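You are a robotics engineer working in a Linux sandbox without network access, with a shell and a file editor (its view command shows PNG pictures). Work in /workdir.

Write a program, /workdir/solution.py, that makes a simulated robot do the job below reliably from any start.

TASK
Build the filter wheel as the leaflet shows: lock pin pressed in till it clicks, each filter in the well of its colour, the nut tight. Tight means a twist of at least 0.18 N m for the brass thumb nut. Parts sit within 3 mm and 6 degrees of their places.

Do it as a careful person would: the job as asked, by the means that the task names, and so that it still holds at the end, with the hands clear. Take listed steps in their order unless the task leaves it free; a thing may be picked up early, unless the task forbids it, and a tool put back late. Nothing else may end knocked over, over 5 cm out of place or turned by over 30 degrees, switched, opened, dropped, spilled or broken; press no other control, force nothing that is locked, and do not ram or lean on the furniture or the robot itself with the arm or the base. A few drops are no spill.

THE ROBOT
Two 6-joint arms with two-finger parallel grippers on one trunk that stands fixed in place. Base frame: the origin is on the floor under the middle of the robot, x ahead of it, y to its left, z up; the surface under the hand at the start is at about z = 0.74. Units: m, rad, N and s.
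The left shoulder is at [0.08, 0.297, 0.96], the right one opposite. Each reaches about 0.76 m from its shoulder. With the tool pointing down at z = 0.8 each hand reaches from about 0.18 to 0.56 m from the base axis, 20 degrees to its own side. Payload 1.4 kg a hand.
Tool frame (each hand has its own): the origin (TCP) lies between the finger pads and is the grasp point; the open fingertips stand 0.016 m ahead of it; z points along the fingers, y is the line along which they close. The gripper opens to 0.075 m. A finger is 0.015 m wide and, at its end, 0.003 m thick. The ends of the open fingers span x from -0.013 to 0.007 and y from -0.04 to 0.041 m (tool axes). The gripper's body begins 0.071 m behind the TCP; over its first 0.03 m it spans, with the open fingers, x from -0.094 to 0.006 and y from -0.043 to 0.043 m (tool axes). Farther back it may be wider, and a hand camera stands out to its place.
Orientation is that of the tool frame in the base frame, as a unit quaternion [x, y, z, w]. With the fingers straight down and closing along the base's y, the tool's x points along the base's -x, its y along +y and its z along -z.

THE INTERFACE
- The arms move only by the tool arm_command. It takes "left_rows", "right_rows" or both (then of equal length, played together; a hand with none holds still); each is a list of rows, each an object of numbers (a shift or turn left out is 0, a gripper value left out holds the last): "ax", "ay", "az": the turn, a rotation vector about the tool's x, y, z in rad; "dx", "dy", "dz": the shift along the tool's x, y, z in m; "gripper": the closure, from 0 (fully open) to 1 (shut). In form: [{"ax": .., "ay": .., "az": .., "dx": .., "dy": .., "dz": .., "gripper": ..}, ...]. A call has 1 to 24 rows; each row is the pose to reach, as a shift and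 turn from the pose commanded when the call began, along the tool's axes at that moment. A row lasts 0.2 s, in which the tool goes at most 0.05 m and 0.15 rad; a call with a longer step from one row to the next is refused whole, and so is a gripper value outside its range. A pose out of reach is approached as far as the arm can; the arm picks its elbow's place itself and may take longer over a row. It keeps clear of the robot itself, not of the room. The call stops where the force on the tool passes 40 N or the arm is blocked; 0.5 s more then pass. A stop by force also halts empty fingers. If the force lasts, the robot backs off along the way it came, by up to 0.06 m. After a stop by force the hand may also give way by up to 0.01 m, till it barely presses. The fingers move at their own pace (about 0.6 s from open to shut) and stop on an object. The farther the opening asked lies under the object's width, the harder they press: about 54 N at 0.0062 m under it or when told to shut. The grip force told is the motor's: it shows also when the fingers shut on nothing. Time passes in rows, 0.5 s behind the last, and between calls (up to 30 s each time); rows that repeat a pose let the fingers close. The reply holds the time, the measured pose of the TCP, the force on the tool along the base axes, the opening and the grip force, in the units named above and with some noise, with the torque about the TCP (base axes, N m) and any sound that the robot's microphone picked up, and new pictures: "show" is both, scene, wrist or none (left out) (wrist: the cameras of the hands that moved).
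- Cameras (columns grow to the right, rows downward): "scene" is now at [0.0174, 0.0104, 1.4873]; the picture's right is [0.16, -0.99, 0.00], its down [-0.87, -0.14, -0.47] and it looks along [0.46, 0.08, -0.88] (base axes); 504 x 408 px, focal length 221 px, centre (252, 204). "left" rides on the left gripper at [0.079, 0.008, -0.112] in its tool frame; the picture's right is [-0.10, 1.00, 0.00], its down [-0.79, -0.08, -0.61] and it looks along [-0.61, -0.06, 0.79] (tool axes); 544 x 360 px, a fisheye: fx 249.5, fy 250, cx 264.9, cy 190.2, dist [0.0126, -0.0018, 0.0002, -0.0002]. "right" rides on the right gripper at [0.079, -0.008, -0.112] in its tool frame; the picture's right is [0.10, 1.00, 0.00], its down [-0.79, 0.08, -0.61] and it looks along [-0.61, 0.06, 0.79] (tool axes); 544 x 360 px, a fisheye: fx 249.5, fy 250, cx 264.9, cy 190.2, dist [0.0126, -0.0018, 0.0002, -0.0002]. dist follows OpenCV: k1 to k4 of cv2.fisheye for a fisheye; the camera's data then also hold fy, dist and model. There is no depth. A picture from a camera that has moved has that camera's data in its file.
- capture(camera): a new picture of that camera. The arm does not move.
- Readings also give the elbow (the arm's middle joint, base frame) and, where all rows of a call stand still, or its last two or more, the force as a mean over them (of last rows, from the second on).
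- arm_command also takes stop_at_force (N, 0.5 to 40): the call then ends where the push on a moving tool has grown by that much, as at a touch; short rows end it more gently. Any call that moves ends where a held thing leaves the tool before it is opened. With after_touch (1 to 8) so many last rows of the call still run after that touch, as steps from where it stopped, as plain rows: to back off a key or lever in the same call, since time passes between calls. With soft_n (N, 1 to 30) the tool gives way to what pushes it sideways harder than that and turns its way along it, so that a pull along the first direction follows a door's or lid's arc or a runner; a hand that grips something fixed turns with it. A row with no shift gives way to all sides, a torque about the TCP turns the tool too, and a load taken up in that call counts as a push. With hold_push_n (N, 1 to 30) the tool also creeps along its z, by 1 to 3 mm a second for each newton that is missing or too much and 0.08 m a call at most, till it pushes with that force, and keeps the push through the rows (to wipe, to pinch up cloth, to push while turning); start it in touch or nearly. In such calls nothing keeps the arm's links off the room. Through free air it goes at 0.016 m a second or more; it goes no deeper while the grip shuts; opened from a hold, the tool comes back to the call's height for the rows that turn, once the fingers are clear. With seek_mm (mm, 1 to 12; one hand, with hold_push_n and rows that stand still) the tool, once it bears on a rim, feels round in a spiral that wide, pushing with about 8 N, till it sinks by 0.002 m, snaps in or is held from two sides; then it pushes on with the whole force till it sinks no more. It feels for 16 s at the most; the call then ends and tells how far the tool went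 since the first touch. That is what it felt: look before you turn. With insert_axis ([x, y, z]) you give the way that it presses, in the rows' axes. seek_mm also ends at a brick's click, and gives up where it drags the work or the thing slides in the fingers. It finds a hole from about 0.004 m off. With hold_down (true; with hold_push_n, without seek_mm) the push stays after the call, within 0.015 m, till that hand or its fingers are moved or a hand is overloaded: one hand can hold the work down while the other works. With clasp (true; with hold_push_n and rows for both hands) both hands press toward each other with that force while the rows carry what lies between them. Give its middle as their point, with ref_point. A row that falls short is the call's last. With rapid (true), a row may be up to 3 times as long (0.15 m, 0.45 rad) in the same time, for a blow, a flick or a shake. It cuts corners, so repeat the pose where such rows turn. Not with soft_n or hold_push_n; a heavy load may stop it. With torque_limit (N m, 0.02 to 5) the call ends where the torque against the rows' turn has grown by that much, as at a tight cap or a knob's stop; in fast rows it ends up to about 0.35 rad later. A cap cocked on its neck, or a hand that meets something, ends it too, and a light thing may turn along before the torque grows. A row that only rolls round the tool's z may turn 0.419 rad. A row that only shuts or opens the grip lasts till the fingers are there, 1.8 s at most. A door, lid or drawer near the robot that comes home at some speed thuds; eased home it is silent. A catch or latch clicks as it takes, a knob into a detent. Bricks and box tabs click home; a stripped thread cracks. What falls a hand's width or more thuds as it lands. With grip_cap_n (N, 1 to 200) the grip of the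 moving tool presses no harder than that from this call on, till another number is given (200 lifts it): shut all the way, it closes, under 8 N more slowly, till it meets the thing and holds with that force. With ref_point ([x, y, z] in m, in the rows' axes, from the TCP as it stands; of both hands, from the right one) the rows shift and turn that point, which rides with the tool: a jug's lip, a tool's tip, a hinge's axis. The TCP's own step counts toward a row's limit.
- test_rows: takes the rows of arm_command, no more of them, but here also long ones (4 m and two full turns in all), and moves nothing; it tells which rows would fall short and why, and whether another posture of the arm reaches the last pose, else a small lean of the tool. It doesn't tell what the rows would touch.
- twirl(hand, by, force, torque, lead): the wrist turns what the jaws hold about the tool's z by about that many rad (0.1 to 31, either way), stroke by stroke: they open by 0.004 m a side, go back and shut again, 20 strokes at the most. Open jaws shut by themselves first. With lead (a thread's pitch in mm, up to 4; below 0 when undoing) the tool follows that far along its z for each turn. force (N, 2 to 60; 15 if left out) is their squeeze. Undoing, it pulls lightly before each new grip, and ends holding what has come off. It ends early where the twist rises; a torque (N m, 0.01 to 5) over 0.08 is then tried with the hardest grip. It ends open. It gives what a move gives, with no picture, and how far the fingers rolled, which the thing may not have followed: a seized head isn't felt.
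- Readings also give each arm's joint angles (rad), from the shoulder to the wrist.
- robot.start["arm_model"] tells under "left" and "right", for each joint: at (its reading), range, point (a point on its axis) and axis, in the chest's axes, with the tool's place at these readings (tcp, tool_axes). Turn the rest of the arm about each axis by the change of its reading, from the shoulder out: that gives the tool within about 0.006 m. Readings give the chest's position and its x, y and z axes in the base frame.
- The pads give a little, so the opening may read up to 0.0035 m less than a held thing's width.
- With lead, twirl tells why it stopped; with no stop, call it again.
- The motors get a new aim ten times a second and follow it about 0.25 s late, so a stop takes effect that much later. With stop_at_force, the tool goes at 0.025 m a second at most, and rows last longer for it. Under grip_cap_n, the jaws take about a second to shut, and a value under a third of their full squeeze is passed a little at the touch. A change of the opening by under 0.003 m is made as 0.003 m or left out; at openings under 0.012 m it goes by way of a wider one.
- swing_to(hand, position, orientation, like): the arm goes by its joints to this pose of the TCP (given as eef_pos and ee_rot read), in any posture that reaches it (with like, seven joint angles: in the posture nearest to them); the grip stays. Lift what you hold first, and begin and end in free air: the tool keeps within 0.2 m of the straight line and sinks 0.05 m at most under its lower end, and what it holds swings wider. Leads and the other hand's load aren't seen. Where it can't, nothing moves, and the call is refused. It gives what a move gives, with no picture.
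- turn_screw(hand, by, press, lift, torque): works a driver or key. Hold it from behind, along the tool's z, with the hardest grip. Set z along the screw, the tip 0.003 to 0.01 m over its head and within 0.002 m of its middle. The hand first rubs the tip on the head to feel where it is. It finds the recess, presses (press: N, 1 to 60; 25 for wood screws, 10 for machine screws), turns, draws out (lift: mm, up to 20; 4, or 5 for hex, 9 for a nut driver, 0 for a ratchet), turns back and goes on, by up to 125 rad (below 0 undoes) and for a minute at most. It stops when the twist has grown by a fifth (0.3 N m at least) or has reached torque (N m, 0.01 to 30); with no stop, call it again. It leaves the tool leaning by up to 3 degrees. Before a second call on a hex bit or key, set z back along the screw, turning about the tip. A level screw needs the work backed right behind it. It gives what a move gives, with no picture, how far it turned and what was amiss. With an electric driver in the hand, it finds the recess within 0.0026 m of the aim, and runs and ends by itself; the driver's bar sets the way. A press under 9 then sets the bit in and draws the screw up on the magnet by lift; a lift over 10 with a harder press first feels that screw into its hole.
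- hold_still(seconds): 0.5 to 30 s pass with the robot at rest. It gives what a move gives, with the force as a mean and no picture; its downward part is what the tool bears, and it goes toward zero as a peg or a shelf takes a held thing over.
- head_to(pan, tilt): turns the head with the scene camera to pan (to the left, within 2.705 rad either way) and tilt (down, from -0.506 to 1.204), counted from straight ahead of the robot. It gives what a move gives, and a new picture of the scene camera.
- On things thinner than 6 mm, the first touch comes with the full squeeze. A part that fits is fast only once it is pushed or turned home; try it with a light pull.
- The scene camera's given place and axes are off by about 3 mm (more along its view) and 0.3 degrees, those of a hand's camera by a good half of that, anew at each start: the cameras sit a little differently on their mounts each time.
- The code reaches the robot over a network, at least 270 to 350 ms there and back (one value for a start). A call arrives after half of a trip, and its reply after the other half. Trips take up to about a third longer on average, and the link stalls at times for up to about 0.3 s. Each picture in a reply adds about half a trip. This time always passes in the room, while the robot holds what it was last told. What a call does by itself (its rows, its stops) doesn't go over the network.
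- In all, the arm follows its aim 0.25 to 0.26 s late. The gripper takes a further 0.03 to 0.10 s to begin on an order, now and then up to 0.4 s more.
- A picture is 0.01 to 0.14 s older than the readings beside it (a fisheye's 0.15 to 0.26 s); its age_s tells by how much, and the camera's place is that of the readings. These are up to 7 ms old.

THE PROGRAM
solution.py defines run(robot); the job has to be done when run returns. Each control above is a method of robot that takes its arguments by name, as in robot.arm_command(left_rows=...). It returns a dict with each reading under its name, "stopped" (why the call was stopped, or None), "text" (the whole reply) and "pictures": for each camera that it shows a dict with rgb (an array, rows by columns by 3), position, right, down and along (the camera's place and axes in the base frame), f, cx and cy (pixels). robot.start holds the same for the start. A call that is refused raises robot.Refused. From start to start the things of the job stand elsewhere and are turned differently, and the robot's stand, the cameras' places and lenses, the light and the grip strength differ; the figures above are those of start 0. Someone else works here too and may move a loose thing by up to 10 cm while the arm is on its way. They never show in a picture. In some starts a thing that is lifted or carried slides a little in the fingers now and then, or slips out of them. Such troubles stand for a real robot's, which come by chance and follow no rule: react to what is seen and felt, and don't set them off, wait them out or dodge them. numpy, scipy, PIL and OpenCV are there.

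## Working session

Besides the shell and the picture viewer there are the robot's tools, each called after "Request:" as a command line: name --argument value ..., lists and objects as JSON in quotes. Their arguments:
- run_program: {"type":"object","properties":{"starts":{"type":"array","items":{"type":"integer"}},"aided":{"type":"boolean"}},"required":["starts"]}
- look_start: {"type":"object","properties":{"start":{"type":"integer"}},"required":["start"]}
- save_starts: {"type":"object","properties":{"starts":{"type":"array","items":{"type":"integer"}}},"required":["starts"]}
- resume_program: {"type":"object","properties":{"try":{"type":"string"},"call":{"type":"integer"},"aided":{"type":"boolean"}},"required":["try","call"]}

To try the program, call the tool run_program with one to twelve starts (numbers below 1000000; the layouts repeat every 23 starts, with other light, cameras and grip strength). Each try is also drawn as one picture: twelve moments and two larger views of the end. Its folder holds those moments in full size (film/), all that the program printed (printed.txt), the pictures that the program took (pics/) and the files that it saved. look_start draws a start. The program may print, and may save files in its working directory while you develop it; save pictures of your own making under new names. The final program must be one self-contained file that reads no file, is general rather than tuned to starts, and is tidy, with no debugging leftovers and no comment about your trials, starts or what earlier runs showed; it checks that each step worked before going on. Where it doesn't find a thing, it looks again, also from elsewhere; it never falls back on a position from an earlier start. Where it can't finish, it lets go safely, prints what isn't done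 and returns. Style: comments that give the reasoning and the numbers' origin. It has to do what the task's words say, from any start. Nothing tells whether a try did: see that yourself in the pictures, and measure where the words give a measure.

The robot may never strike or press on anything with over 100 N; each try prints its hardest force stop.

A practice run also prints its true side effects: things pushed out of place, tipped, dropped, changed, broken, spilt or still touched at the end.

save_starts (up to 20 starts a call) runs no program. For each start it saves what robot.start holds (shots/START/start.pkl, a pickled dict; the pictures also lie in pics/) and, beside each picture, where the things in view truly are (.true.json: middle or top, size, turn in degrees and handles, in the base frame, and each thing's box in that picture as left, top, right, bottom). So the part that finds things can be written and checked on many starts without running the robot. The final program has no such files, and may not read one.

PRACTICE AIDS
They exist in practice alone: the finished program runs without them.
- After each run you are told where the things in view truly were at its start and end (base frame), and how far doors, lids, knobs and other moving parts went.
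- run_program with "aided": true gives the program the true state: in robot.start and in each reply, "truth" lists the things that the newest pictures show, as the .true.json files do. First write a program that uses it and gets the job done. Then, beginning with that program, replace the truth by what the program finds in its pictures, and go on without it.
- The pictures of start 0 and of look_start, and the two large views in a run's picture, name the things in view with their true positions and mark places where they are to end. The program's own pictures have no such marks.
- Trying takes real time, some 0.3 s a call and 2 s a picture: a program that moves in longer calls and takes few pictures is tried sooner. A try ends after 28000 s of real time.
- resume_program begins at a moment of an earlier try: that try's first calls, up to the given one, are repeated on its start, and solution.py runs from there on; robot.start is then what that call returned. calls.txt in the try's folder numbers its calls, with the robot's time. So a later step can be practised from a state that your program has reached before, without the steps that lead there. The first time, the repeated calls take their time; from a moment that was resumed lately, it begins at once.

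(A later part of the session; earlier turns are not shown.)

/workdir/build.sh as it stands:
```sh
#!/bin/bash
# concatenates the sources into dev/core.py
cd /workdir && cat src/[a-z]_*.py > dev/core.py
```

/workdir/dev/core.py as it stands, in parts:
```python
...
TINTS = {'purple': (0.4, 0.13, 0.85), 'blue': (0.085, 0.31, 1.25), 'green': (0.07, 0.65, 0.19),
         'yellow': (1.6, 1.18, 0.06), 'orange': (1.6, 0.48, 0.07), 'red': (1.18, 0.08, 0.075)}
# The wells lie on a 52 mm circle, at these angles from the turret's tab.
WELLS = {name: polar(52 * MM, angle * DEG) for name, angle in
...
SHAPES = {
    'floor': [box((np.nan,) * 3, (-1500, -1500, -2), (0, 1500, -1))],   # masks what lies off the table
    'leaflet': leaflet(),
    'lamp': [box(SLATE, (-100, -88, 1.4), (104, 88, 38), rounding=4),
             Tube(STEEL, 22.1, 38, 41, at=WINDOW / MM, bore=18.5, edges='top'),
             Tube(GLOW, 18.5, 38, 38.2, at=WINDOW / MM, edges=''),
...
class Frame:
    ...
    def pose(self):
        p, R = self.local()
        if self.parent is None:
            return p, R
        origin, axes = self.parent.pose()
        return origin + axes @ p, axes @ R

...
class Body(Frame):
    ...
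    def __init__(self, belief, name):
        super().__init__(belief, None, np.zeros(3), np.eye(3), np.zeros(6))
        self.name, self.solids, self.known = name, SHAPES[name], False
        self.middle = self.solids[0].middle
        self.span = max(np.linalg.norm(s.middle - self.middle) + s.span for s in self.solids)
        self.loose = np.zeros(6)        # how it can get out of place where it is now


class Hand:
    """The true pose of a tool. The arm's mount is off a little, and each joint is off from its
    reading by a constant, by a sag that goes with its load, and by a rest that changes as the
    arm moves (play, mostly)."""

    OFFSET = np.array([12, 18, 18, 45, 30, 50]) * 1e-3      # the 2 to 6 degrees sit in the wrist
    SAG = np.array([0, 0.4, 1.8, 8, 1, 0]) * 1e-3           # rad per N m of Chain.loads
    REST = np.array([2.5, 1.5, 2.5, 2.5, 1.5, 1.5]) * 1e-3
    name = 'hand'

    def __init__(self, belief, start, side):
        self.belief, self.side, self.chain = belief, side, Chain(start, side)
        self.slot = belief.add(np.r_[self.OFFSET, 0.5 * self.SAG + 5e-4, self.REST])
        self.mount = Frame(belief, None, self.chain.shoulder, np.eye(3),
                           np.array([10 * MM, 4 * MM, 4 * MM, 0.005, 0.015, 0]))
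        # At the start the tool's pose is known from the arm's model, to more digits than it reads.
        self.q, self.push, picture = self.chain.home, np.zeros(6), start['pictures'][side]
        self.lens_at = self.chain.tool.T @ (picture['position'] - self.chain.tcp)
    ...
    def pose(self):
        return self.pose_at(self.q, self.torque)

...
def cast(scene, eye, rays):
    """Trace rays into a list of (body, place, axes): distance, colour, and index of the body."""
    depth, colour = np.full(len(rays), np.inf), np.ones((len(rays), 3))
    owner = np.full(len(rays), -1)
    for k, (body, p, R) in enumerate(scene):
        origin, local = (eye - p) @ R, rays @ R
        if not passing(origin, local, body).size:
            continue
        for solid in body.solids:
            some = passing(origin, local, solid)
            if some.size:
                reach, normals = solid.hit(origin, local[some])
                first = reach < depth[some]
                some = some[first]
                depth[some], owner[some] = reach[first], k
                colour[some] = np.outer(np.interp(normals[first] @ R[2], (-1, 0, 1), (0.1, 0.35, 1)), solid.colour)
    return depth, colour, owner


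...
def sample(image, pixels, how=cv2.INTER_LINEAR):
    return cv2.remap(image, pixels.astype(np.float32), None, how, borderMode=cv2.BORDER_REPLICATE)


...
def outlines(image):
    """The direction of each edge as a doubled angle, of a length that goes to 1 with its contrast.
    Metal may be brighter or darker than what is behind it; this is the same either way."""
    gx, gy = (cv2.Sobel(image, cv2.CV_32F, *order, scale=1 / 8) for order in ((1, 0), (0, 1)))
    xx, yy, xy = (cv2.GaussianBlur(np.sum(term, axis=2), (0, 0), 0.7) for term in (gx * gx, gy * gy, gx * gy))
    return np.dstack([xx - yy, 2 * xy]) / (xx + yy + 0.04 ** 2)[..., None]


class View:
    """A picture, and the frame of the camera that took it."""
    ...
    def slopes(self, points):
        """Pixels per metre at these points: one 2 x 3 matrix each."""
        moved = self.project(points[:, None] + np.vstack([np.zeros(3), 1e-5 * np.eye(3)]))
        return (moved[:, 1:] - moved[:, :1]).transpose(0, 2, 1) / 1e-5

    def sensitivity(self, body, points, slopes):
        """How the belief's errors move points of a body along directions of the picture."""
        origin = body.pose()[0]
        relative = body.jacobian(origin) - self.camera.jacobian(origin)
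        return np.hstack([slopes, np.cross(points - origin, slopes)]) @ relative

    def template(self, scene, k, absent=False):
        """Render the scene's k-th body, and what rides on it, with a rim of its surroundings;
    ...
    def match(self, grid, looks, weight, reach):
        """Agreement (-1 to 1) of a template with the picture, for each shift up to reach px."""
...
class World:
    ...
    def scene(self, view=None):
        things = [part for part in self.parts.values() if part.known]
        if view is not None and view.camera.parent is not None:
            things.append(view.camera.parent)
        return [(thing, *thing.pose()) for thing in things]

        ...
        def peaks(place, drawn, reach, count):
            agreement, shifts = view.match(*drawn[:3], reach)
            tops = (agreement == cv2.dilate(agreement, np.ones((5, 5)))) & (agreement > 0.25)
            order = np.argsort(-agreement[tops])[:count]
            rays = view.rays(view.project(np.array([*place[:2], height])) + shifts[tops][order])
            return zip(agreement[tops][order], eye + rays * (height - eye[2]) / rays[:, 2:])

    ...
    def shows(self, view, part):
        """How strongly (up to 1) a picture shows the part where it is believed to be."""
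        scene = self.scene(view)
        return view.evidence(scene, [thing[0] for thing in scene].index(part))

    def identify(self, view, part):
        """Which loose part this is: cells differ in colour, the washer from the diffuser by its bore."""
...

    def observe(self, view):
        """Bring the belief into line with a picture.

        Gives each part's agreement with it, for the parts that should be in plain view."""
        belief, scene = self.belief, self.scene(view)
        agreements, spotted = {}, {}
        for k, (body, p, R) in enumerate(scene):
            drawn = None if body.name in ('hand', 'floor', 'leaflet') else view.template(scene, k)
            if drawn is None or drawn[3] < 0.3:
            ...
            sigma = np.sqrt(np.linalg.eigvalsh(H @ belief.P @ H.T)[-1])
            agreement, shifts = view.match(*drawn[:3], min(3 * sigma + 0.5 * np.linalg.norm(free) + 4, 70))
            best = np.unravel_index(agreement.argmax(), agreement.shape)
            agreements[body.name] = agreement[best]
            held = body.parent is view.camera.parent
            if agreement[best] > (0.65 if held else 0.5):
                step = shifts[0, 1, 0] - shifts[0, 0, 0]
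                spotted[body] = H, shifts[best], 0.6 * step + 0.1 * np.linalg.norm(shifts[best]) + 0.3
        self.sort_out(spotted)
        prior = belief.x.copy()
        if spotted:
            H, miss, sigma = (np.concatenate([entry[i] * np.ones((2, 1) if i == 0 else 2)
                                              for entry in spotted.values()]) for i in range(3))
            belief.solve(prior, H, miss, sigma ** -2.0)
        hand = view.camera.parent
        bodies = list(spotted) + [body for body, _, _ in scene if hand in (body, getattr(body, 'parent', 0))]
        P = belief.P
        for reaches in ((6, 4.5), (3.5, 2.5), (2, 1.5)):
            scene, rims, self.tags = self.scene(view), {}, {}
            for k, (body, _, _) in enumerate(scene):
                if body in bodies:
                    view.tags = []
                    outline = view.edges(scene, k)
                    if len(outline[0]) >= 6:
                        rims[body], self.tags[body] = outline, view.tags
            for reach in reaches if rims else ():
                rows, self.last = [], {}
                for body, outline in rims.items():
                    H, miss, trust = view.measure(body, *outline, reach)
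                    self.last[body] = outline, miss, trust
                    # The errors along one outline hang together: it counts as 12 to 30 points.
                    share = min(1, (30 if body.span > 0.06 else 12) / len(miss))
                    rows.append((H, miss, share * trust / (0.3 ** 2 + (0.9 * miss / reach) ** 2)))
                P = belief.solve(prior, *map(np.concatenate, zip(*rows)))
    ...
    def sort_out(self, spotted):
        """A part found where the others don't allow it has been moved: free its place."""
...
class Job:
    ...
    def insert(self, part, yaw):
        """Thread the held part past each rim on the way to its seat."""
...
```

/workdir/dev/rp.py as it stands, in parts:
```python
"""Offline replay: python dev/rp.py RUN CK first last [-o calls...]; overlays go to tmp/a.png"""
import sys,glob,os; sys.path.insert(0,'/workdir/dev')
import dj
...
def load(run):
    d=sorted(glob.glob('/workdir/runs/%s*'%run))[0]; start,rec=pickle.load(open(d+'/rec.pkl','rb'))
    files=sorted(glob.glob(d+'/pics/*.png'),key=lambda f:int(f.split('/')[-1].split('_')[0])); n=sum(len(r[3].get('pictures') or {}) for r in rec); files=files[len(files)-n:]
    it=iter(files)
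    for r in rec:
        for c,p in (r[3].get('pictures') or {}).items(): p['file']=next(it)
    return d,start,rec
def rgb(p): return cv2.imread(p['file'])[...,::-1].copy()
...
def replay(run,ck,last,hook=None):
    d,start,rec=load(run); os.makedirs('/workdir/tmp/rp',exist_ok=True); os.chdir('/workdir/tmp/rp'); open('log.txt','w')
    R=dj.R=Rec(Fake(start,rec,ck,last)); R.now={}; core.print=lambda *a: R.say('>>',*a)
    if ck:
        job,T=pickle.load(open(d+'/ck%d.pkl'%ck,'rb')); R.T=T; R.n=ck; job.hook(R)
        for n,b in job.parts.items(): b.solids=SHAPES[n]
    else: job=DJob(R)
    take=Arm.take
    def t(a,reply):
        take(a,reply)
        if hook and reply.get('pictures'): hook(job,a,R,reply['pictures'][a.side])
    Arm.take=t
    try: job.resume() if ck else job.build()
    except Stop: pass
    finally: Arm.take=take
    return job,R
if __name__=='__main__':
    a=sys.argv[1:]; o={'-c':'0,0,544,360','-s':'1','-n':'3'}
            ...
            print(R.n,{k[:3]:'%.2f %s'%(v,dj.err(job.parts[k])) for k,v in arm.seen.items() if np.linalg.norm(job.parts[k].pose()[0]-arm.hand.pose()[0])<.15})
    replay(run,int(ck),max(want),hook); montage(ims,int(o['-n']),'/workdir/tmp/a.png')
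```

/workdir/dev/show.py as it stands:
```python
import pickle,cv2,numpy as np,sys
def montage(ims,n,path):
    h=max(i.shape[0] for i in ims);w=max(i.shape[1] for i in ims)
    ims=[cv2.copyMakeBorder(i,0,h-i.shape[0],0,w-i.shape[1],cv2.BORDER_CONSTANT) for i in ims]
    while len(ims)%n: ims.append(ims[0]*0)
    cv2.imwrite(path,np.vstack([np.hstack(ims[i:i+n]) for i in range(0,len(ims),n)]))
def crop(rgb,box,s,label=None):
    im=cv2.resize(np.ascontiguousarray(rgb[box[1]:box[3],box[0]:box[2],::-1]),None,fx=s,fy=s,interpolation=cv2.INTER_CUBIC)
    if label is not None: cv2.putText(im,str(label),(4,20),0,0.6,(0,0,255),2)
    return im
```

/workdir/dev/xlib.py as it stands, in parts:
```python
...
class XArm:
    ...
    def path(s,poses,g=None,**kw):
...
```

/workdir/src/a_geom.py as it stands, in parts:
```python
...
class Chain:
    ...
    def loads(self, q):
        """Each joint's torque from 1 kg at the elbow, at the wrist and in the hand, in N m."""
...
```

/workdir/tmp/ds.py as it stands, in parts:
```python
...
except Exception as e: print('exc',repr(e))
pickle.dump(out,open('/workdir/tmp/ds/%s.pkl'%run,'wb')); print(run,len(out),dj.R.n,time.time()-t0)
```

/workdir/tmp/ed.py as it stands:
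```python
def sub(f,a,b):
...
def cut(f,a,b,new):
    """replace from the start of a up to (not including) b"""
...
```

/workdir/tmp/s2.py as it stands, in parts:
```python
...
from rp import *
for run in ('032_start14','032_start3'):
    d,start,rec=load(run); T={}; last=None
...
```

```bash
cd /workdir && cat tmp/ed.py && python - <<'EOF'
import sys; sys.path.insert(0,'/workdir/tmp')
from ed import *
sub('b_shapes',"""# The wells lie on""","""# How bright a surface is that faces down, sideways and up. In the hand's shade the two white parts
# dim more than the table does, the steel one to a dull grey: they have more than one look.
LIT, DIMMED, DULL = (0.1, 0.35, 1), (0.06, 0.2, 0.6), (0.03, 0.18, 0.24)
LOOKS = {'diffuser': (LIT, DIMMED), 'washer': (LIT, DIMMED, DULL)}
# The wells lie on""")
sub('c_vision',"""        self.loose = np.zeros(6)        # how it can get out of place where it is now
""","""        self.loose = np.zeros(6)        # how it can get out of place where it is now
        self.look = LIT
""")
sub('c_vision',"""    name = 'hand'
""","""    name, look = 'hand', LIT
""")
sub('c_vision',"""np.interp(normals[first] @ R[2], (-1, 0, 1), (0.1, 0.35, 1))""","""np.interp(normals[first] @ R[2], (-1, 0, 1), body.look)""")
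cut('c_vision',"""        for k, (body, p, R) in enumerate(scene):
            drawn = None if body.name in""","""        self.sort_out(spotted)""","""        for k, (body, _, _) in enumerate(scene):
            found = None if body.name in ('hand', 'floor', 'leaflet') else self.spot(view, scene, k)
            if found:
                agreements[body.name] = found[0]
                if found[0] > (0.65 if body.parent is view.camera.parent else 0.5):
                    spotted[body] = found[1:]
""")
sub('c_vision',"""    def observe(self, view):""","""    def spot(self, view, scene, k):
        \"\"\"Match the scene's k-th body near its place, in the look that suits best: the agreement,
        the sensitivities of its place in the picture, its miss and that miss's spread in px.\"\"\"
        body, p, R = scene[k]
        centre, found = (p + R @ body.middle)[None], []
        H = view.sensitivity(body, np.repeat(centre, 2, 0), view.slopes(centre)[0])
        sigma = np.sqrt(np.linalg.eigvalsh(H @ self.belief.P @ H.T)[-1])
        reach = min(3 * sigma + 0.5 * np.linalg.norm(H[:, body.slot] * body.loose) + 4, 70)
        for body.look in LOOKS.get(body.name, [LIT]):
            drawn = view.template(scene, k)
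            if drawn is None or drawn[3] < 0.3:
                return None
            agreement, shifts = view.match(*drawn[:3], reach)
            # Things mostly stay put: a match far from the expected place has to be clearly better.
            merit = agreement + 0.1 * np.exp(-np.sum(shifts ** 2, axis=2) / (3 * sigma + 4) ** 2)
            best = np.unravel_index(merit.argmax(), merit.shape)
            spread = 0.6 * (shifts[0, 1, 0] - shifts[0, 0, 0]) + 0.1 * np.linalg.norm(shifts[best]) + 0.3
            found.append((merit[best], body.look, agreement[best], H, shifts[best], spread))
        _, body.look, *best = max(found, key=lambda entry: entry[0])
        return best

    def observe(self, view):""")
EOF
./build.sh; cat > tmp/ev.py <<'EOF'
import sys; sys.path.insert(0,'/workdir/dev')
from rp import *
def entries(run):
    for e in pickle.load(open('/workdir/tmp/ds/%s.pkl'%run,'rb')):
        yield e
def world(e):
    W=pickle.loads(e['W'])
    for n,b in W.parts.items(): b.solids=SHAPES[n]; b.look=LIT
    return W
def inlamp(W,e,n,ref='lamp'):
    return ((centre(W.parts[n])-centre(W.parts[ref]))-(e['T'][n]['c']-e['T'][ref]['c']))*1e3
if __name__=='__main__':
  np.set_printoptions(precision=1)
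  name=sys.argv[1]
  for run in sys.argv[2:]:
    k=0
    for e in entries('032_start'+run):
        if e['seen'].get(name) is None: continue
        W=world(e); h=W.hands[e['side']]; b=W.parts[name]
        if np.linalg.norm(h.pose()[0]-b.pose()[0])>.075 or b.parent is W.parts['lamp']: continue
        k+=1
        if k>9: break
        e0=(centre(b)-e['T'][name]['c'])*1e3
        v=View({**e['pic'],'rgb':rgb(e['pic'])},h.camera); seen=W.observe(v); e1=(centre(b)-e['T'][name]['c'])*1e3; look=LOOKS[name].index(b.look)
        sh=W.shows(v,b); ident=W.identify(v,b)
        W.belief.x=e['x']; e2=(centre(b)-e['T'][name]['c'])*1e3
        print(run,e['n'],'H' if e['held']==name else ' ','agr %.2f>%.2f'%(e['seen'][name],seen.get(name,-1)),'look',look,'shows %.2f'%sh,ident[:4],'%.2f'%getattr(W,'depth',-1),'pre',e0,'old',e2,'new',e1)
EOF
export OMP_NUM_THREADS=1; python tmp/ev.py washer 9 10 5 2 14 3
```

```text
def sub(f,a,b):
    f='/workdir/src/'+f.replace('.py','')+'.py'; s=open(f).read(); assert s.count(a)==1,(f,s.count(a),a); open(f,'w').write(s.replace(a,b))
def cut(f,a,b,new):
    """replace from the start of a up to (not including) b"""
    f='/workdir/src/'+f.replace('.py','')+'.py'; s=open(f).read(); assert s.count(a)==1,(f,s.count(a),a); i=s.index(a); j=s.index(b,i+1) if b else len(s); open(f,'w').write(s[:i]+new+s[j:])
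9 146   agr 0.75>0.75 look 0 shows 0.76 wash 0.00 pre [-1.1  4.7 -1.3] old [-1.1  4.8 -1.3] new [-1.1  4.8 -1.3]
9 148   agr 0.77>0.77 look 0 shows 0.77 wash 0.00 pre [-1.1  4.8 -1.3] old [-1.2  4.8 -1.2] new [-1.2  4.8 -1.2]
9 251   agr 0.58>0.56 look 0 shows 0.56 wash 0.00 pre [-0.4  4.5 -1.5] old [-12.4   0.1  -1.5] new [-0.4  4.5 -1.5]
9 252   agr 0.50>0.49 look 0 shows 0.48 wash 0.00 pre [-12.4   0.1  -1.5] old [-12.3   0.1  -1.5] new [-12.3   0.1  -1.5]
9 267   agr 0.56>0.53 look 0 shows 0.55 wash 0.00 pre [-0.7  4.  -1.5] old [-0.7  4.  -1.5] new [-0.7  4.  -1.5]
9 268   agr 0.60>0.60 look 0 shows 0.53 wash 0.00 pre [-0.7  4.  -1.5] old [-20.   -1.9  -1.5] new [-20.   -1.9  -1.5]
9 284   agr 0.57>0.55 look 0 shows 0.56 wash 0.00 pre [ 0.   3.8 -1.9] old [-0.1  3.7 -1.9] new [-0.1  3.7 -1.9]
9 285   agr 0.57>0.51 look 0 shows 0.50 wash 0.00 pre [-0.1  3.7 -1.9] old [-19.4  -5.1  -2. ] new [-0.1  3.7 -2. ]
9 301   agr 0.58>0.56 look 0 shows 0.56 wash 0.00 pre [ 0.4  3.6 -2.3] old [-11.8  -1.6  -2.3] new [ 0.4  3.5 -2.3]
10 284   agr 0.48>0.53 look 2 shows 0.53 wash 0.00 pre [-5.   2.2  0.4] old [-5.   2.2  0.4] new [-5.   2.2  0.4]
10 285   agr 0.60>0.62 look 1 shows 0.57 wash 0.00 pre [-5.   2.2  0.4] old [-25.1  -0.9   0.3] new [-24.7  -3.    0.3]
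10 298   agr 0.42>0.50 look 2 shows 0.50 wash 0.00 pre [-4.9  0.7  0.8] old [-5.   0.8  0.8] new [-5.1  0.8  0.8]
10 308   agr 0.46>0.50 look 2 shows 0.49 wash 0.00 pre [-5.3  0.5  0.8] old [-5.4  0.5  0.8] new [-5.4  0.5  0.8]
10 309   agr 0.56>0.51 look 0 shows 0.51 wash 0.00 pre [-5.4  0.5  0.8] old [-27.7  -2.3   0.8] new [-5.4  0.4  0.8]
10 322   agr 0.44>0.50 look 2 shows 0.50 wash 0.00 pre [-5.8  0.7  0.8] old [-5.9  0.7  0.8] new [-5.8  0.7  0.8]
10 332   agr 0.43>0.51 look 2 shows 0.51 wash 0.00 pre [-6.1  0.7  0.8] old [-6.2  0.7  0.8] new [-6.2  0.7  0.8]
10 342   agr 0.47>0.52 look 2 shows 0.52 wash 0.00 pre [-6.3  0.4  0.9] old [-6.3  0.4  0.9] new [-6.3  0.4  0.9]
10 343   agr 0.60>0.60 look 1 shows 0.56 wash 0.00 pre [-6.3  0.4  0.9] old [-27.   -5.    0.8] new [-27.1  -4.6   0.8]
5 228   agr 0.56>0.56 look 0 shows 0.56 wash 0.01 pre [-0.2  2.3  0. ] old [-0.2  2.3  0. ] new [-0.2  2.3  0. ]
5 229   agr 0.54>0.50 look 0 shows 0.50 wash 0.01 pre [-0.2  2.3  0. ] old [-12.4   1.1   0. ] new [-0.2  2.3  0. ]
5 232 H agr 0.42>0.48 look 1 shows 0.46 wash 0.01 pre [-13.4   2.    0. ] old [-13.2   1.9  -0.5] new [-13.4   1.9  -0.3]
5 233 H agr 0.18>0.32 look 2 shows -0.03 wash 0.01 pre [-13.    1.6  -0.4] old [-12.9   1.6  -0.6] new [-13.    1.7  -0.2]
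5 236 H agr 0.23>0.26 look 2 shows 0.22 wash 0.01 pre [-9.8 -7.5 -1.8] old [-9.1 -8.5 -2.6] new [-9.  -8.4 -1.6]
5 237 H agr 0.33>0.33 look 0 shows 0.19 wash 0.01 pre [-8.  -9.4 -3.5] old [-8.1 -9.3 -3.2] new [-8.1 -9.3 -3.2]
5 238 H agr 0.40>0.39 look 0 shows 0.05 wash 0.01 pre [-8.3 -9.7 -3.3] old [-8.4 -9.3 -3.2] new [-8.4 -9.3 -3.2]
5 239 H agr 0.41>0.41 look 0 shows 0.08 wash 0.01 pre [-8.5 -8.6 -2.8] old [-8.8 -8.6 -3. ] new [-8.8 -8.6 -3. ]
2 274   agr 0.60>0.60 look 0 shows 0.61 wash 0.02 pre [-0.8  2.6 -0.1] old [-0.8  2.6 -0.1] new [-0.8  2.6 -0.1]
2 275   agr 0.57>0.57 look 0 shows 0.57 wash 0.02 pre [-0.8  2.6 -0.1] old [-0.8  2.7 -0.1] new [-0.8  2.7 -0.1]
2 277 H agr 0.59>0.53 look 0 shows 0.51 wash 0.02 pre [-1.1  2.5 -0.1] old [-0.9  2.4  0.1] new [-0.9  2.4  0.1]
2 278 H agr 0.46>0.79 look 2 shows 0.76 wash 0.02 pre [-0.2  2.5  0.9] old [-0.7  2.3  0.7] new [-0.8  2.3  0.2]
2 280 H agr 0.51>0.65 look 2 shows 0.46 wash 0.02 pre [-0.4  3.9  0.6] old [-1.5  2.9 -0. ] new [-1.3  2.9  0.2]
2 281 H agr 0.41>0.67 look 2 shows 0.58 wash 0.02 pre [-2.   1.6 -0. ] old [-1.8  2.1  0. ] new [-1.7  2.1  0.2]
2 282 H agr 0.67>0.67 look 0 shows 0.55 wash 0.02 pre [-1.2  2.1 -0.6] old [-1.2  2.1 -0.6] new [-1.2  2.1 -0.6]
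2 283 H agr 0.81>0.88 look 2 shows 0.49 wash 0.02 pre [-0.9  2.5 -0.5] old [-1.2  2.  -0.5] new [-1.1  2.  -0.2]
14 479   agr 0.53>0.53 look 0 shows 0.54 wash 0.03 pre [ 4.7  4.3 -4.7] old [ 4.7  4.3 -4.7] new [ 4.7  4.3 -4.7]
14 480   agr 0.45>0.49 look 2 shows 0.49 wash 0.03 pre [ 4.7  4.3 -4.7] old [ 4.7  4.3 -4.7] new [ 4.7  4.3 -4.7]
14 482 H agr 0.44>0.50 look 2 shows 0.51 wash 0.03 pre [ 4.3  3.9 -4.6] old [ 4.3  3.9 -4.3] new [ 4.4  3.8 -4.4]
14 483 H agr 0.30>0.55 look 2 shows 0.54 wash 0.03 pre [ 5.   3.3 -4.9] old [ 4.9  3.6 -4.7] new [ 4.9  3.7 -5.2]
14 486 H agr 0.37>0.63 look 2 shows 0.62 wash 0.03 pre [ 4.6  5.4 -4.1] old [ 5.4  4.3 -3.6] new [ 5.6  4.2 -4.1]
14 487 H agr 0.59>0.71 look 2 shows 0.61 wash 0.03 pre [ 5.6  2.6 -3.4] old [ 4.9  3.9 -3.4] new [ 4.7  3.7 -4. ]
14 488 H agr 0.62>0.62 look 0 shows 0.58 wash 0.03 pre [ 4.8  3.2 -4.1] old [ 4.7  3.4 -3.9] new [ 4.7  3.4 -3.9]
14 489 H agr 0.65>0.78 look 2 shows 0.56 wash 0.03 pre [ 4.8  3.5 -3.6] old [ 4.6  3.5 -3.6] new [ 4.4  3.4 -4.2]
3 426   agr 0.66>0.66 look 0 shows 0.68 wash 0.01 pre [-1.5  2.1 -3.4] old [-1.4  2.  -3.5] new [-1.4  2.  -3.5]
3 429   agr 0.51>0.51 look 0 shows 0.54 wash 0.01 pre [-1.4  2.  -3.5] old [-1.4  2.  -3.5] new [-1.4  2.  -3.5]
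3 432   agr 0.72>0.72 look 0 shows 0.75 wash 0.01 pre [-40.2  -2.4  -3.5] old [-4.4  1.3 -3.5] new [-4.4  1.3 -3.5]
3 436   agr 0.71>0.71 look 0 shows 0.70 wash 0.01 pre [-2.2  1.9 -3.5] old [-2.1  2.  -3.5] new [-2.1  2.  -3.5]
3 439   agr 0.54>0.54 look 0 shows 0.56 wash 0.01 pre [-2.1  2.  -3.5] old [-1.9  2.  -3.5] new [-1.9  2.  -3.5]
3 442   agr 0.76>0.76 look 0 shows 0.77 wash 0.01 pre [-4.   3.  -3.5] old [-1.3  1.9 -3.5] new [-1.3  1.9 -3.5]
3 447   agr 0.61>0.60 look 0 shows 0.53 wash 0.01 pre [-1.2  1.6 -3.6] old [-20.   -0.8  -3.6] new [-20.   -0.9  -3.6]
3 448   agr 0.53>0.53 look 0 shows 0.54 wash 0.01 pre [-20.   -0.8  -3.6] old [-20.7  -0.4  -3.1] new [-20.7  -0.4  -3.1]
3 462   agr 0.59>0.60 look 1 shows 0.54 wash 0.01 pre [-1.5  1.2 -3.5] old [-20.5  -4.4  -3.5] new [-20.4  -3.9  -3.5]
```

```bash
cd /workdir && cat > tmp/tv.py <<'EOF'
"""python tmp/tv.py name run:n ...: picture, template (per look), their outlines"""
import sys; sys.path.insert(0,'/workdir/tmp')
from ev import *
name=sys.argv[1]; rows=[]
def big(a): return cv2.resize(np.clip(a,0,255).astype(np.uint8),(220,220),interpolation=cv2.INTER_NEAREST)
def g(f): return np.dstack([(f[...,0]+2.2)*80]*3)
def o(f):
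    l=outlines(f); return cv2.cvtColor(np.dstack([np.arctan2(l[...,1],l[...,0])/np.pi*90+90,np.full(l.shape[:2],255),np.linalg.norm(l,axis=2)*255]).astype(np.uint8),cv2.COLOR_HSV2BGR)
for spec in sys.argv[2:]:
    run,n=spec.split(':'); e=next(e for e in entries('032_start'+run) if e['n']==int(n))
    W=world(e); h=W.hands[e['side']]; b=W.parts[name]; v=View({**e['pic'],'rgb':rgb(e['pic'])},h.camera); sc=W.scene(v); k=[s[0] for s in sc].index(b); ims=[]
    for b.look in LOOKS.get(name,[LIT])[::2]:
        d=v.template(sc,k); patch=sample(v.features,d[0])
        if not ims: ims+=[big(g(patch)),big(o(patch))]
        ims+=[big(g(d[1])*(.6+.4*d[2][...,None])),big(o(d[1]))]
        print(spec,b.look,'%.2f'%v.match(*d[:3],2)[0].max())
    rows.append(np.hstack(ims))
cv2.imwrite('/workdir/tmp/a.png',np.vstack(rows))
EOF
python tmp/tv.py washer 10:285 3:447 9:251 5:229
```

```text
10:285 (0.1, 0.35, 1) 0.52
10:285 (0.03, 0.18, 0.24) 0.50
3:447 (0.1, 0.35, 1) 0.50
3:447 (0.03, 0.18, 0.24) 0.47
9:251 (0.1, 0.35, 1) 0.56
9:251 (0.03, 0.18, 0.24) 0.47
5:229 (0.1, 0.35, 1) 0.50
5:229 (0.03, 0.18, 0.24) 0.33
```

View /workdir/tmp/a.png

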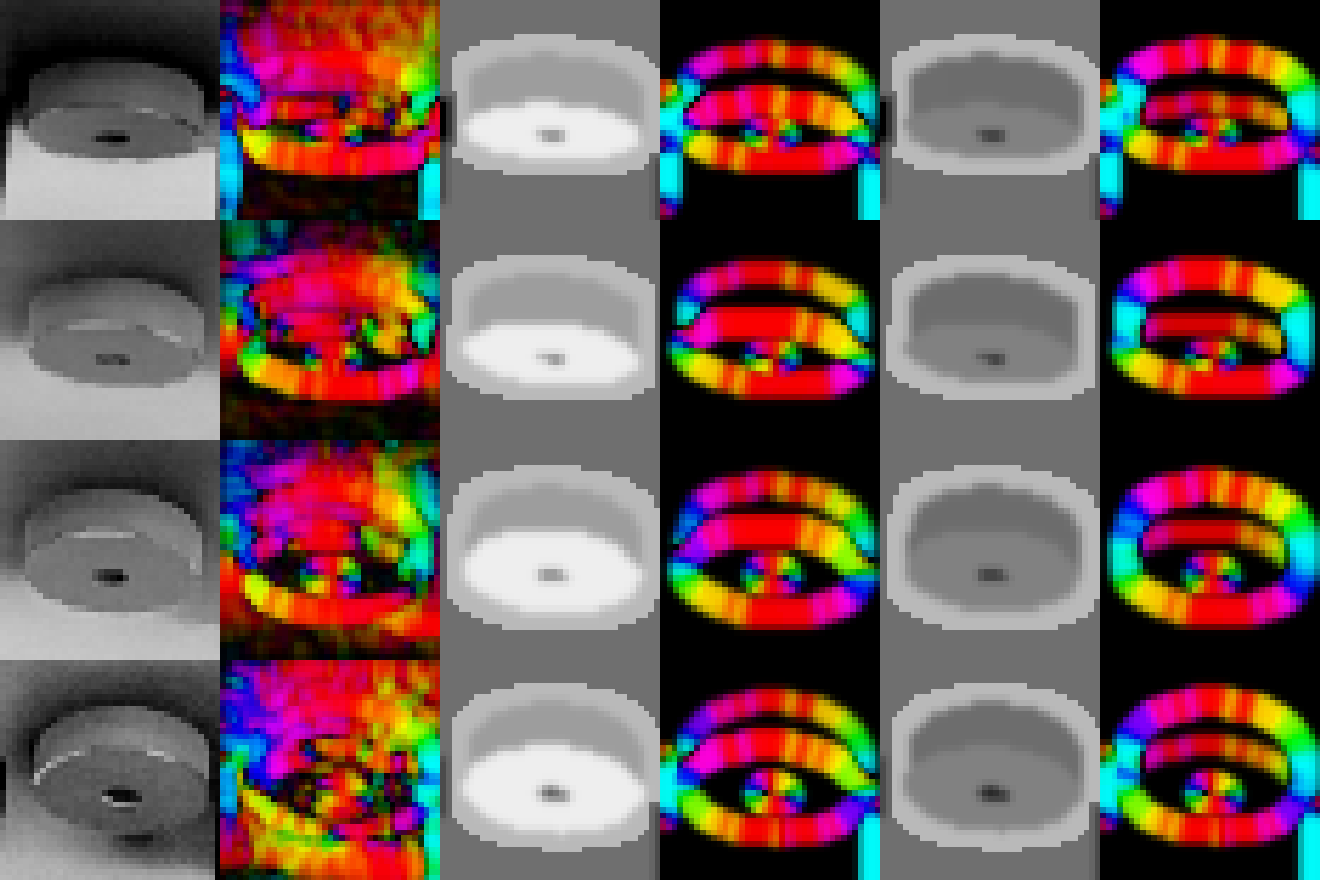

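```bash
cd /workdir && cat > tmp/mk2.py <<'EOF'
"""patch set: (tag, name, held, step, patch, [looks], weight) at the settled belief"""
import sys; sys.path.insert(0,'/workdir/tmp')
from ev import *
out=[]; rng=np.random.default_rng(0)
for run in sys.argv[1:]:
    for e in entries('032_start'+run):
        W=world(e); h=W.hands[e['side']]; pre=W.belief.x.copy(); v=None
        for name,a in e['seen'].items():
            b=W.parts[name]; W.belief.x=e['x']; near=np.linalg.norm(h.pose()[0]-b.pose()[0])<.09
            if name not in e['now'] or 'lamp' not in e['T']: continue
            if not((name=='washer' and near) or rng.random()<(.3 if near and b.parent is not W.parts['lamp'] else .04)): continue
            if np.linalg.norm(inlamp(W,e,name))>4:
                W.belief.x=pre
                if np.linalg.norm(inlamp(W,e,name))>4: continue
            v=v or View({**e['pic'],'rgb':rgb(e['pic'])},h.camera); sc=W.scene(v); k=[s[0] for s in sc].index(b); ds=[]
            for b.look in LOOKS.get(name,[LIT]): ds.append(v.template(sc,k))
            b.look=LIT
            if ds[0] is None: continue
            grid=ds[0][0]; step=grid[0,1,0]-grid[0,0,0]; count=24
            spans=[grid[0,0,i]+step*np.arange(-count,grid.shape[1-i]+count) for i in(0,1)]
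            patch=sample(cv2.GaussianBlur(v.features,(0,0),.4*step) if step>1 else v.features,np.stack(np.meshgrid(*spans),-1))
            out.append(('%s:%d'%(run,e['n']),name,'held' if e['held']==name else 'seat' if b.parent is W.parts['lamp'] else 'near' if near else 'far',step,patch,[d[1] for d in ds],ds[0][2]))
pickle.dump(out,open('/workdir/tmp/patches%s.pkl'%sys.argv[1],'wb')); print(len(out))
EOF
export OMP_NUM_THREADS=1; python tmp/mk2.py 9 10 3 & python tmp/mk2.py 5 2 14; wait
cat > tmp/mv.py <<'EOF'
import sys; sys.path.insert(0,'/workdir/dev')
from dv import *
D=sum((pickle.load(open('/workdir/tmp/patches%d.pkl'%k,'rb')) for k in(9,5)),[])
def G(a,s): return cv2.GaussianBlur(a,(0,0),s)
def outl(image,hp,thr):
    gx,gy=(cv2.Sobel(image,cv2.CV_32F,*order,scale=1/8) for order in((1,0),(0,1)))
    if hp: gx,gy=gx-G(gx,hp),gy-G(gy,hp)
    xx,yy,xy=(G(np.sum(t,axis=2),.7) for t in(gx*gx,gy*gy,gx*gy))
    return np.dstack([xx-yy,2*xy])/(xx+yy+thr**2)[...,None]
def match(patch,looks,weight,hp=0,thr=.04,hs=0,ws=1):
    weight=weight/(weight.sum()+1e-6)
    def mean(image,kernel=weight): return cv2.matchTemplate(image,kernel,cv2.TM_CCORR)
    def like(seen,drawn,level=0.):
        power=mean(np.sum(seen**2,axis=2))-level+np.sum(weight*np.sum(drawn**2,axis=2)); return 2*mean(seen,drawn*weight[...,None])/(power+1e-3)
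    P,L=(patch-G(patch,hs),looks-G(looks,hs)) if hs else (patch,looks)
    sh=like(P,L-np.tensordot(weight,L,2),sum(mean(p)**2 for p in cv2.split(P)))
    l=outl(looks,hp,thr)
    return (ws*sh+2*like(outl(patch,hp,thr),l*np.linalg.norm(l,axis=2,keepdims=True)))/(2+ws)
def test(label,fn):
    S={}
    for tag,name,kind,step,patch,looks,w in D:
        A=np.max([fn(patch,l,w) for l in looks],0); y,x=np.mgrid[-24:25,-24:25]; r=np.hypot(x,y)
        t=A[r<=2.3].max(); peaks=(A==cv2.dilate(A,np.ones((3,3))))&(r>3); o=A[peaks].max() if peaks.any() else 0
        S.setdefault((name,kind) if name in('washer','diffuser') else ('cell' if name in TINTS else name,''),[]).append((t,t-o))
    print(label.ljust(14),' '.join('%s%s %2d/%2d/%3d'%(k[0][:3],k[1][:1].upper(),*(100*np.array([np.median(np.array(v)[:,0]),np.percentile(np.array(v)[:,0],5),np.percentile(np.array(v)[:,1],5)]))) for k,v in sorted(S.items())),flush=True)
if __name__=='__main__':
    test('now',match)
    for kw in (dict(hp=3),dict(hp=2,thr=.025),dict(hs=4),dict(hs=2),dict(hp=3,hs=4),dict(hp=3,hs=2.5,thr=.025),dict(hp=2,hs=2,thr=.02)):
        test(','.join('%s%s'%i for i in kw.items()),lambda *a: match(*a,**kw))
EOF
python tmp/mv.py
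```

```text
364
478
now            cel 88/73/ 20 col 70/54/ 31 difF 82/79/ 65 difH 65/43/  2 difN 67/60/ 22 difS 64/35/-38 hol 93/92/ 61 kee 86/77/ 27 lam 80/66/ 26 nut 80/66/ 11 pin 78/55/  8 tur 79/66/ 31 wasF 89/83/ 33 wasH 63/40/ -8 wasN 67/49/ -9 wasS 85/79/ 25
hp3            cel 89/73/ 20 col 68/57/ 32 difF 83/82/ 63 difH 71/50/ 23 difN 74/66/ 29 difS 71/41/-33 hol 93/92/ 60 kee 89/76/ 28 lam 82/70/ 27 nut 82/70/ 10 pin 81/60/ 17 tur 79/66/ 28 wasF 89/81/ 29 wasH 58/39/ -7 wasN 69/50/ -8 wasS 86/79/ 40
hp2,thr0.025   cel 89/74/ 21 col 67/56/ 31 difF 86/86/ 66 difH 75/54/ 27 difN 76/69/ 32 difS 68/45/-30 hol 93/91/ 58 kee 89/76/ 27 lam 83/71/ 27 nut 82/68/  9 pin 79/61/ 28 tur 80/67/ 30 wasF 90/82/ 31 wasH 64/41/ -8 wasN 70/54/ -8 wasS 87/81/ 40
hs4            cel 87/73/ 19 col 67/49/ 31 difF 81/80/ 67 difH 63/49/  7 difN 74/65/ 36 difS 64/34/-34 hol 92/91/ 52 kee 83/73/ 29 lam 79/66/ 29 nut 74/60/ 11 pin 78/55/ 14 tur 79/66/ 31 wasF 89/82/ 30 wasH 62/41/ -5 wasN 64/43/ -9 wasS 82/75/ 16
hs2            cel 86/71/ 18 col 63/48/ 30 difF 79/78/ 66 difH 62/51/  9 difN 71/63/ 34 difS 62/39/-18 hol 90/89/ 51 kee 81/70/ 30 lam 77/64/ 30 nut 72/59/ 11 pin 76/53/ 12 tur 78/65/ 29 wasF 88/80/ 33 wasH 60/42/  0 wasN 60/45/ -2 wasS 79/73/ 19
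hp3,hs4        cel 88/75/ 20 col 65/53/ 26 difF 82/82/ 65 difH 68/55/ 23 difN 79/72/ 41 difS 68/47/-28 hol 92/91/ 54 kee 87/73/ 27 lam 81/69/ 31 nut 76/67/ 10 pin 80/56/ 19 tur 79/67/ 28 wasF 89/82/ 23 wasH 57/39/ -4 wasN 67/47/ -7 wasS 83/75/ 10
hp3,hs2.5,thr0.025 cel 88/73/ 19 col 63/53/ 28 difF 85/85/ 70 difH 67/57/ 22 difN 80/74/ 46 difS 66/52/-19 hol 92/90/ 55 kee 86/72/ 28 lam 80/67/ 29 nut 75/66/ 12 pin 78/54/ 15 tur 79/67/ 27 wasF 89/82/ 20 wasH 56/39/  0 wasN 67/50/ -1 wasS 81/74/ 11
hp2,hs2,thr0.02 cel 87/73/ 18 col 61/50/ 25 difF 85/84/ 71 difH 71/61/ 14 difN 78/75/ 47 difS 64/52/-14 hol 90/89/ 52 kee 85/70/ 27 lam 79/67/ 30 nut 73/64/ 13 pin 77/55/ 17 tur 79/67/ 30 wasF 88/81/ 22 wasH 60/42/  0 wasN 66/53/  0 wasS 81/73/ 15
```

```bash
cd /workdir && cat > tmp/mv2.py <<'EOF'
import sys; sys.path.insert(0,'/workdir/tmp')
from mv import *
import mv
mv.D=[d for d in D if d[1] in('washer','diffuser')]
def spotty(f):
    return cv2.morphologyEx(G(f[...,0],.7),cv2.MORPH_BLACKHAT,cv2.getStructuringElement(cv2.MORPH_ELLIPSE,(9,9)))
for kw in (dict(hp=2,thr=.025),dict(hp=2,thr=.025,ws=0),dict(hp=2,thr=.025,hs=1.2),dict(hp=1.3,thr=.015),dict(hp=1.3,thr=.015,hs=1.5),dict(hp=2,thr=.012),dict(hp=2,thr=.012,hs=2),dict(hp=2,thr=.05,hs=2)):
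    test(','.join('%s%s'%i for i in kw.items()).ljust(24),lambda *a: match(*a,**kw))
ims=[]
for tag,name,kind,step,patch,looks,w in mv.D:
    AA=np.array([match(patch,l,w,hp=2,thr=.025,hs=2) for l in looks]); A=AA.max(0); y,x=np.mgrid[-24:25,-24:25]; r=np.hypot(x,y)
    t=A[r<=2.3].max(); peaks=(A==cv2.dilate(A,np.ones((3,3))))&(r>3); o=A[peaks].max(); i=np.argwhere(peaks&(A==o))[0]
    if t-o<.05:
        print(tag,name,kind,step,'%.2f %.2f'%(t,o),i-24,AA[:,24,24].round(2),AA[:,i[0],i[1]].argmax())
        if len(ims)<12:
            a=np.hstack([patch[24:-24,24:-24,0],looks[-1][...,0]]); ims.append(cv2.resize(np.dstack([np.clip((a+2.5)*75,0,255).astype(np.uint8)]*3),(320,160),interpolation=cv2.INTER_NEAREST)); cv2.putText(ims[-1],tag,(4,14),0,.5,(0,0,255),1)
montage(ims,3,'/workdir/tmp/a.png')
EOF
python tmp/mv2.py
```

```text
hp2,thr0.025             difF 86/86/ 66 difH 75/54/ 27 difN 76/69/ 32 difS 68/45/-30 wasF 90/82/ 31 wasH 64/41/ -8 wasN 70/54/ -8 wasS 87/81/ 40
hp2,thr0.025,ws0         difF 87/86/ 68 difH 79/72/ 28 difN 84/81/ 47 difS 86/71/ -4 wasF 88/82/ 13 wasH 66/41/-10 wasN 81/74/  8 wasS 88/80/ 23
hp2,thr0.025,hs1.2       difF 80/79/ 67 difH 69/61/ 15 difN 74/71/ 44 difS 63/53/-13 wasF 84/76/ 24 wasH 56/39/  0 wasN 64/53/  1 wasS 78/69/ 15
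hp1.3,thr0.015           difF 87/87/ 68 difH 76/56/ 28 difN 75/70/ 33 difS 67/46/-27 wasF 89/83/ 32 wasH 67/45/ -6 wasN 70/56/ -6 wasS 87/81/ 40
hp1.3,thr0.015,hs1.5     difF 83/82/ 70 difH 72/63/ 16 difN 75/73/ 46 difS 63/52/-10 wasF 86/79/ 27 wasH 60/44/  2 wasN 66/54/  1 wasS 79/71/ 15
hp2,thr0.012             difF 89/89/ 70 difH 75/55/ 27 difN 76/72/ 37 difS 66/45/-29 wasF 91/84/ 31 wasH 66/43/ -4 wasN 71/58/ -4 wasS 88/82/ 38
hp2,thr0.012,hs2         difF 87/86/ 73 difH 71/61/ 13 difN 78/76/ 49 difS 63/52/-14 wasF 88/81/ 24 wasH 61/44/  2 wasN 67/53/  1 wasS 82/74/ 14
hp2,thr0.05,hs2          difF 76/75/ 62 difH 69/58/ 15 difN 72/64/ 36 difS 64/52/-14 wasF 83/77/ 24 wasH 55/39/ -1 wasN 59/49/ -4 wasS 79/70/ 15
9:251 washer near 2.0 0.54 0.50 [-6  0] [0.47 0.44 0.53] 0
9:268 washer near 2.0 0.56 0.51 [-7  0] [0.41 0.43 0.55] 0
9:285 washer near 2.0 0.57 0.56 [-7  0] [0.42 0.47 0.57] 0
9:319 washer near 2.0 0.54 0.51 [-7  0] [0.39 0.42 0.52] 0
9:336 washer near 2.0 0.56 0.52 [-7  1] [0.41 0.44 0.55] 0
9:366 washer near 2.0 0.60 0.55 [-7  0] [0.44 0.5  0.59] 0
10:309 washer near 2.0 0.55 0.54 [-8 -1] [0.41 0.42 0.55] 0
10:343 washer near 2.0 0.56 0.56 [-8  0] [0.41 0.43 0.56] 0
10:357 washer near 2.0 0.56 0.53 [-7  0] [0.4  0.41 0.47] 0
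10:372 washer near 2.0 0.55 0.55 [-8 -1] [0.41 0.41 0.55] 0
3:432 washer near 1.0 0.73 0.86 [-2  3] [0.44 0.31 0.32] 0
3:447 washer near 2.0 0.54 0.53 [-7  1] [0.39 0.4  0.52] 0
3:462 washer near 2.0 0.55 0.55 [-7  1] [0.42 0.41 0.54] 0
3:488 washer near 2.0 0.54 0.54 [-8  1] [0.43 0.41 0.52] 0
3:505 washer near 2.0 0.53 0.54 [-8  1] [0.39 0.36 0.51] 0
3:522 washer near 2.0 0.53 0.54 [-8  1] [0.39 0.36 0.49] 0
3:572 washer held 2.0 0.42 0.37 [-13  17] [0.39 0.42 0.38] 2
3:578 washer held 2.0 0.30 0.47 [-22  -2] [0.24 0.29 0.3 ] 1
3:579 washer held 2.0 0.62 0.60 [-14  -3] [0.61 0.58 0.56] 0
5:229 washer near 2.0 0.50 0.46 [-7  2] [0.46 0.47 0.47] 0
5:254 washer near 1.0 0.48 0.47 [-1 -4] [0.45 0.38 0.24] 0
2:130 diffuser seat 2.0 0.59 0.73 [-8  0] [0.44 0.48] 0
2:133 diffuser seat 2.0 0.59 0.73 [-8 -1] [0.4  0.44] 0
2:275 washer near 2.0 0.53 0.57 [-8 -1] [0.47 0.53 0.49] 0
2:277 washer held 2.0 0.51 0.52 [-8  0] [0.47 0.49 0.49] 0
14:144 diffuser seat 1.0 0.49 0.60 [ 6 -1] [0.47 0.47] 0
14:462 diffuser seat 1.0 0.56 0.62 [  6 -11] [0.47 0.49] 1
14:488 washer held 2.0 0.52 0.48 [-7  0] [0.52 0.37 0.45] 0
```

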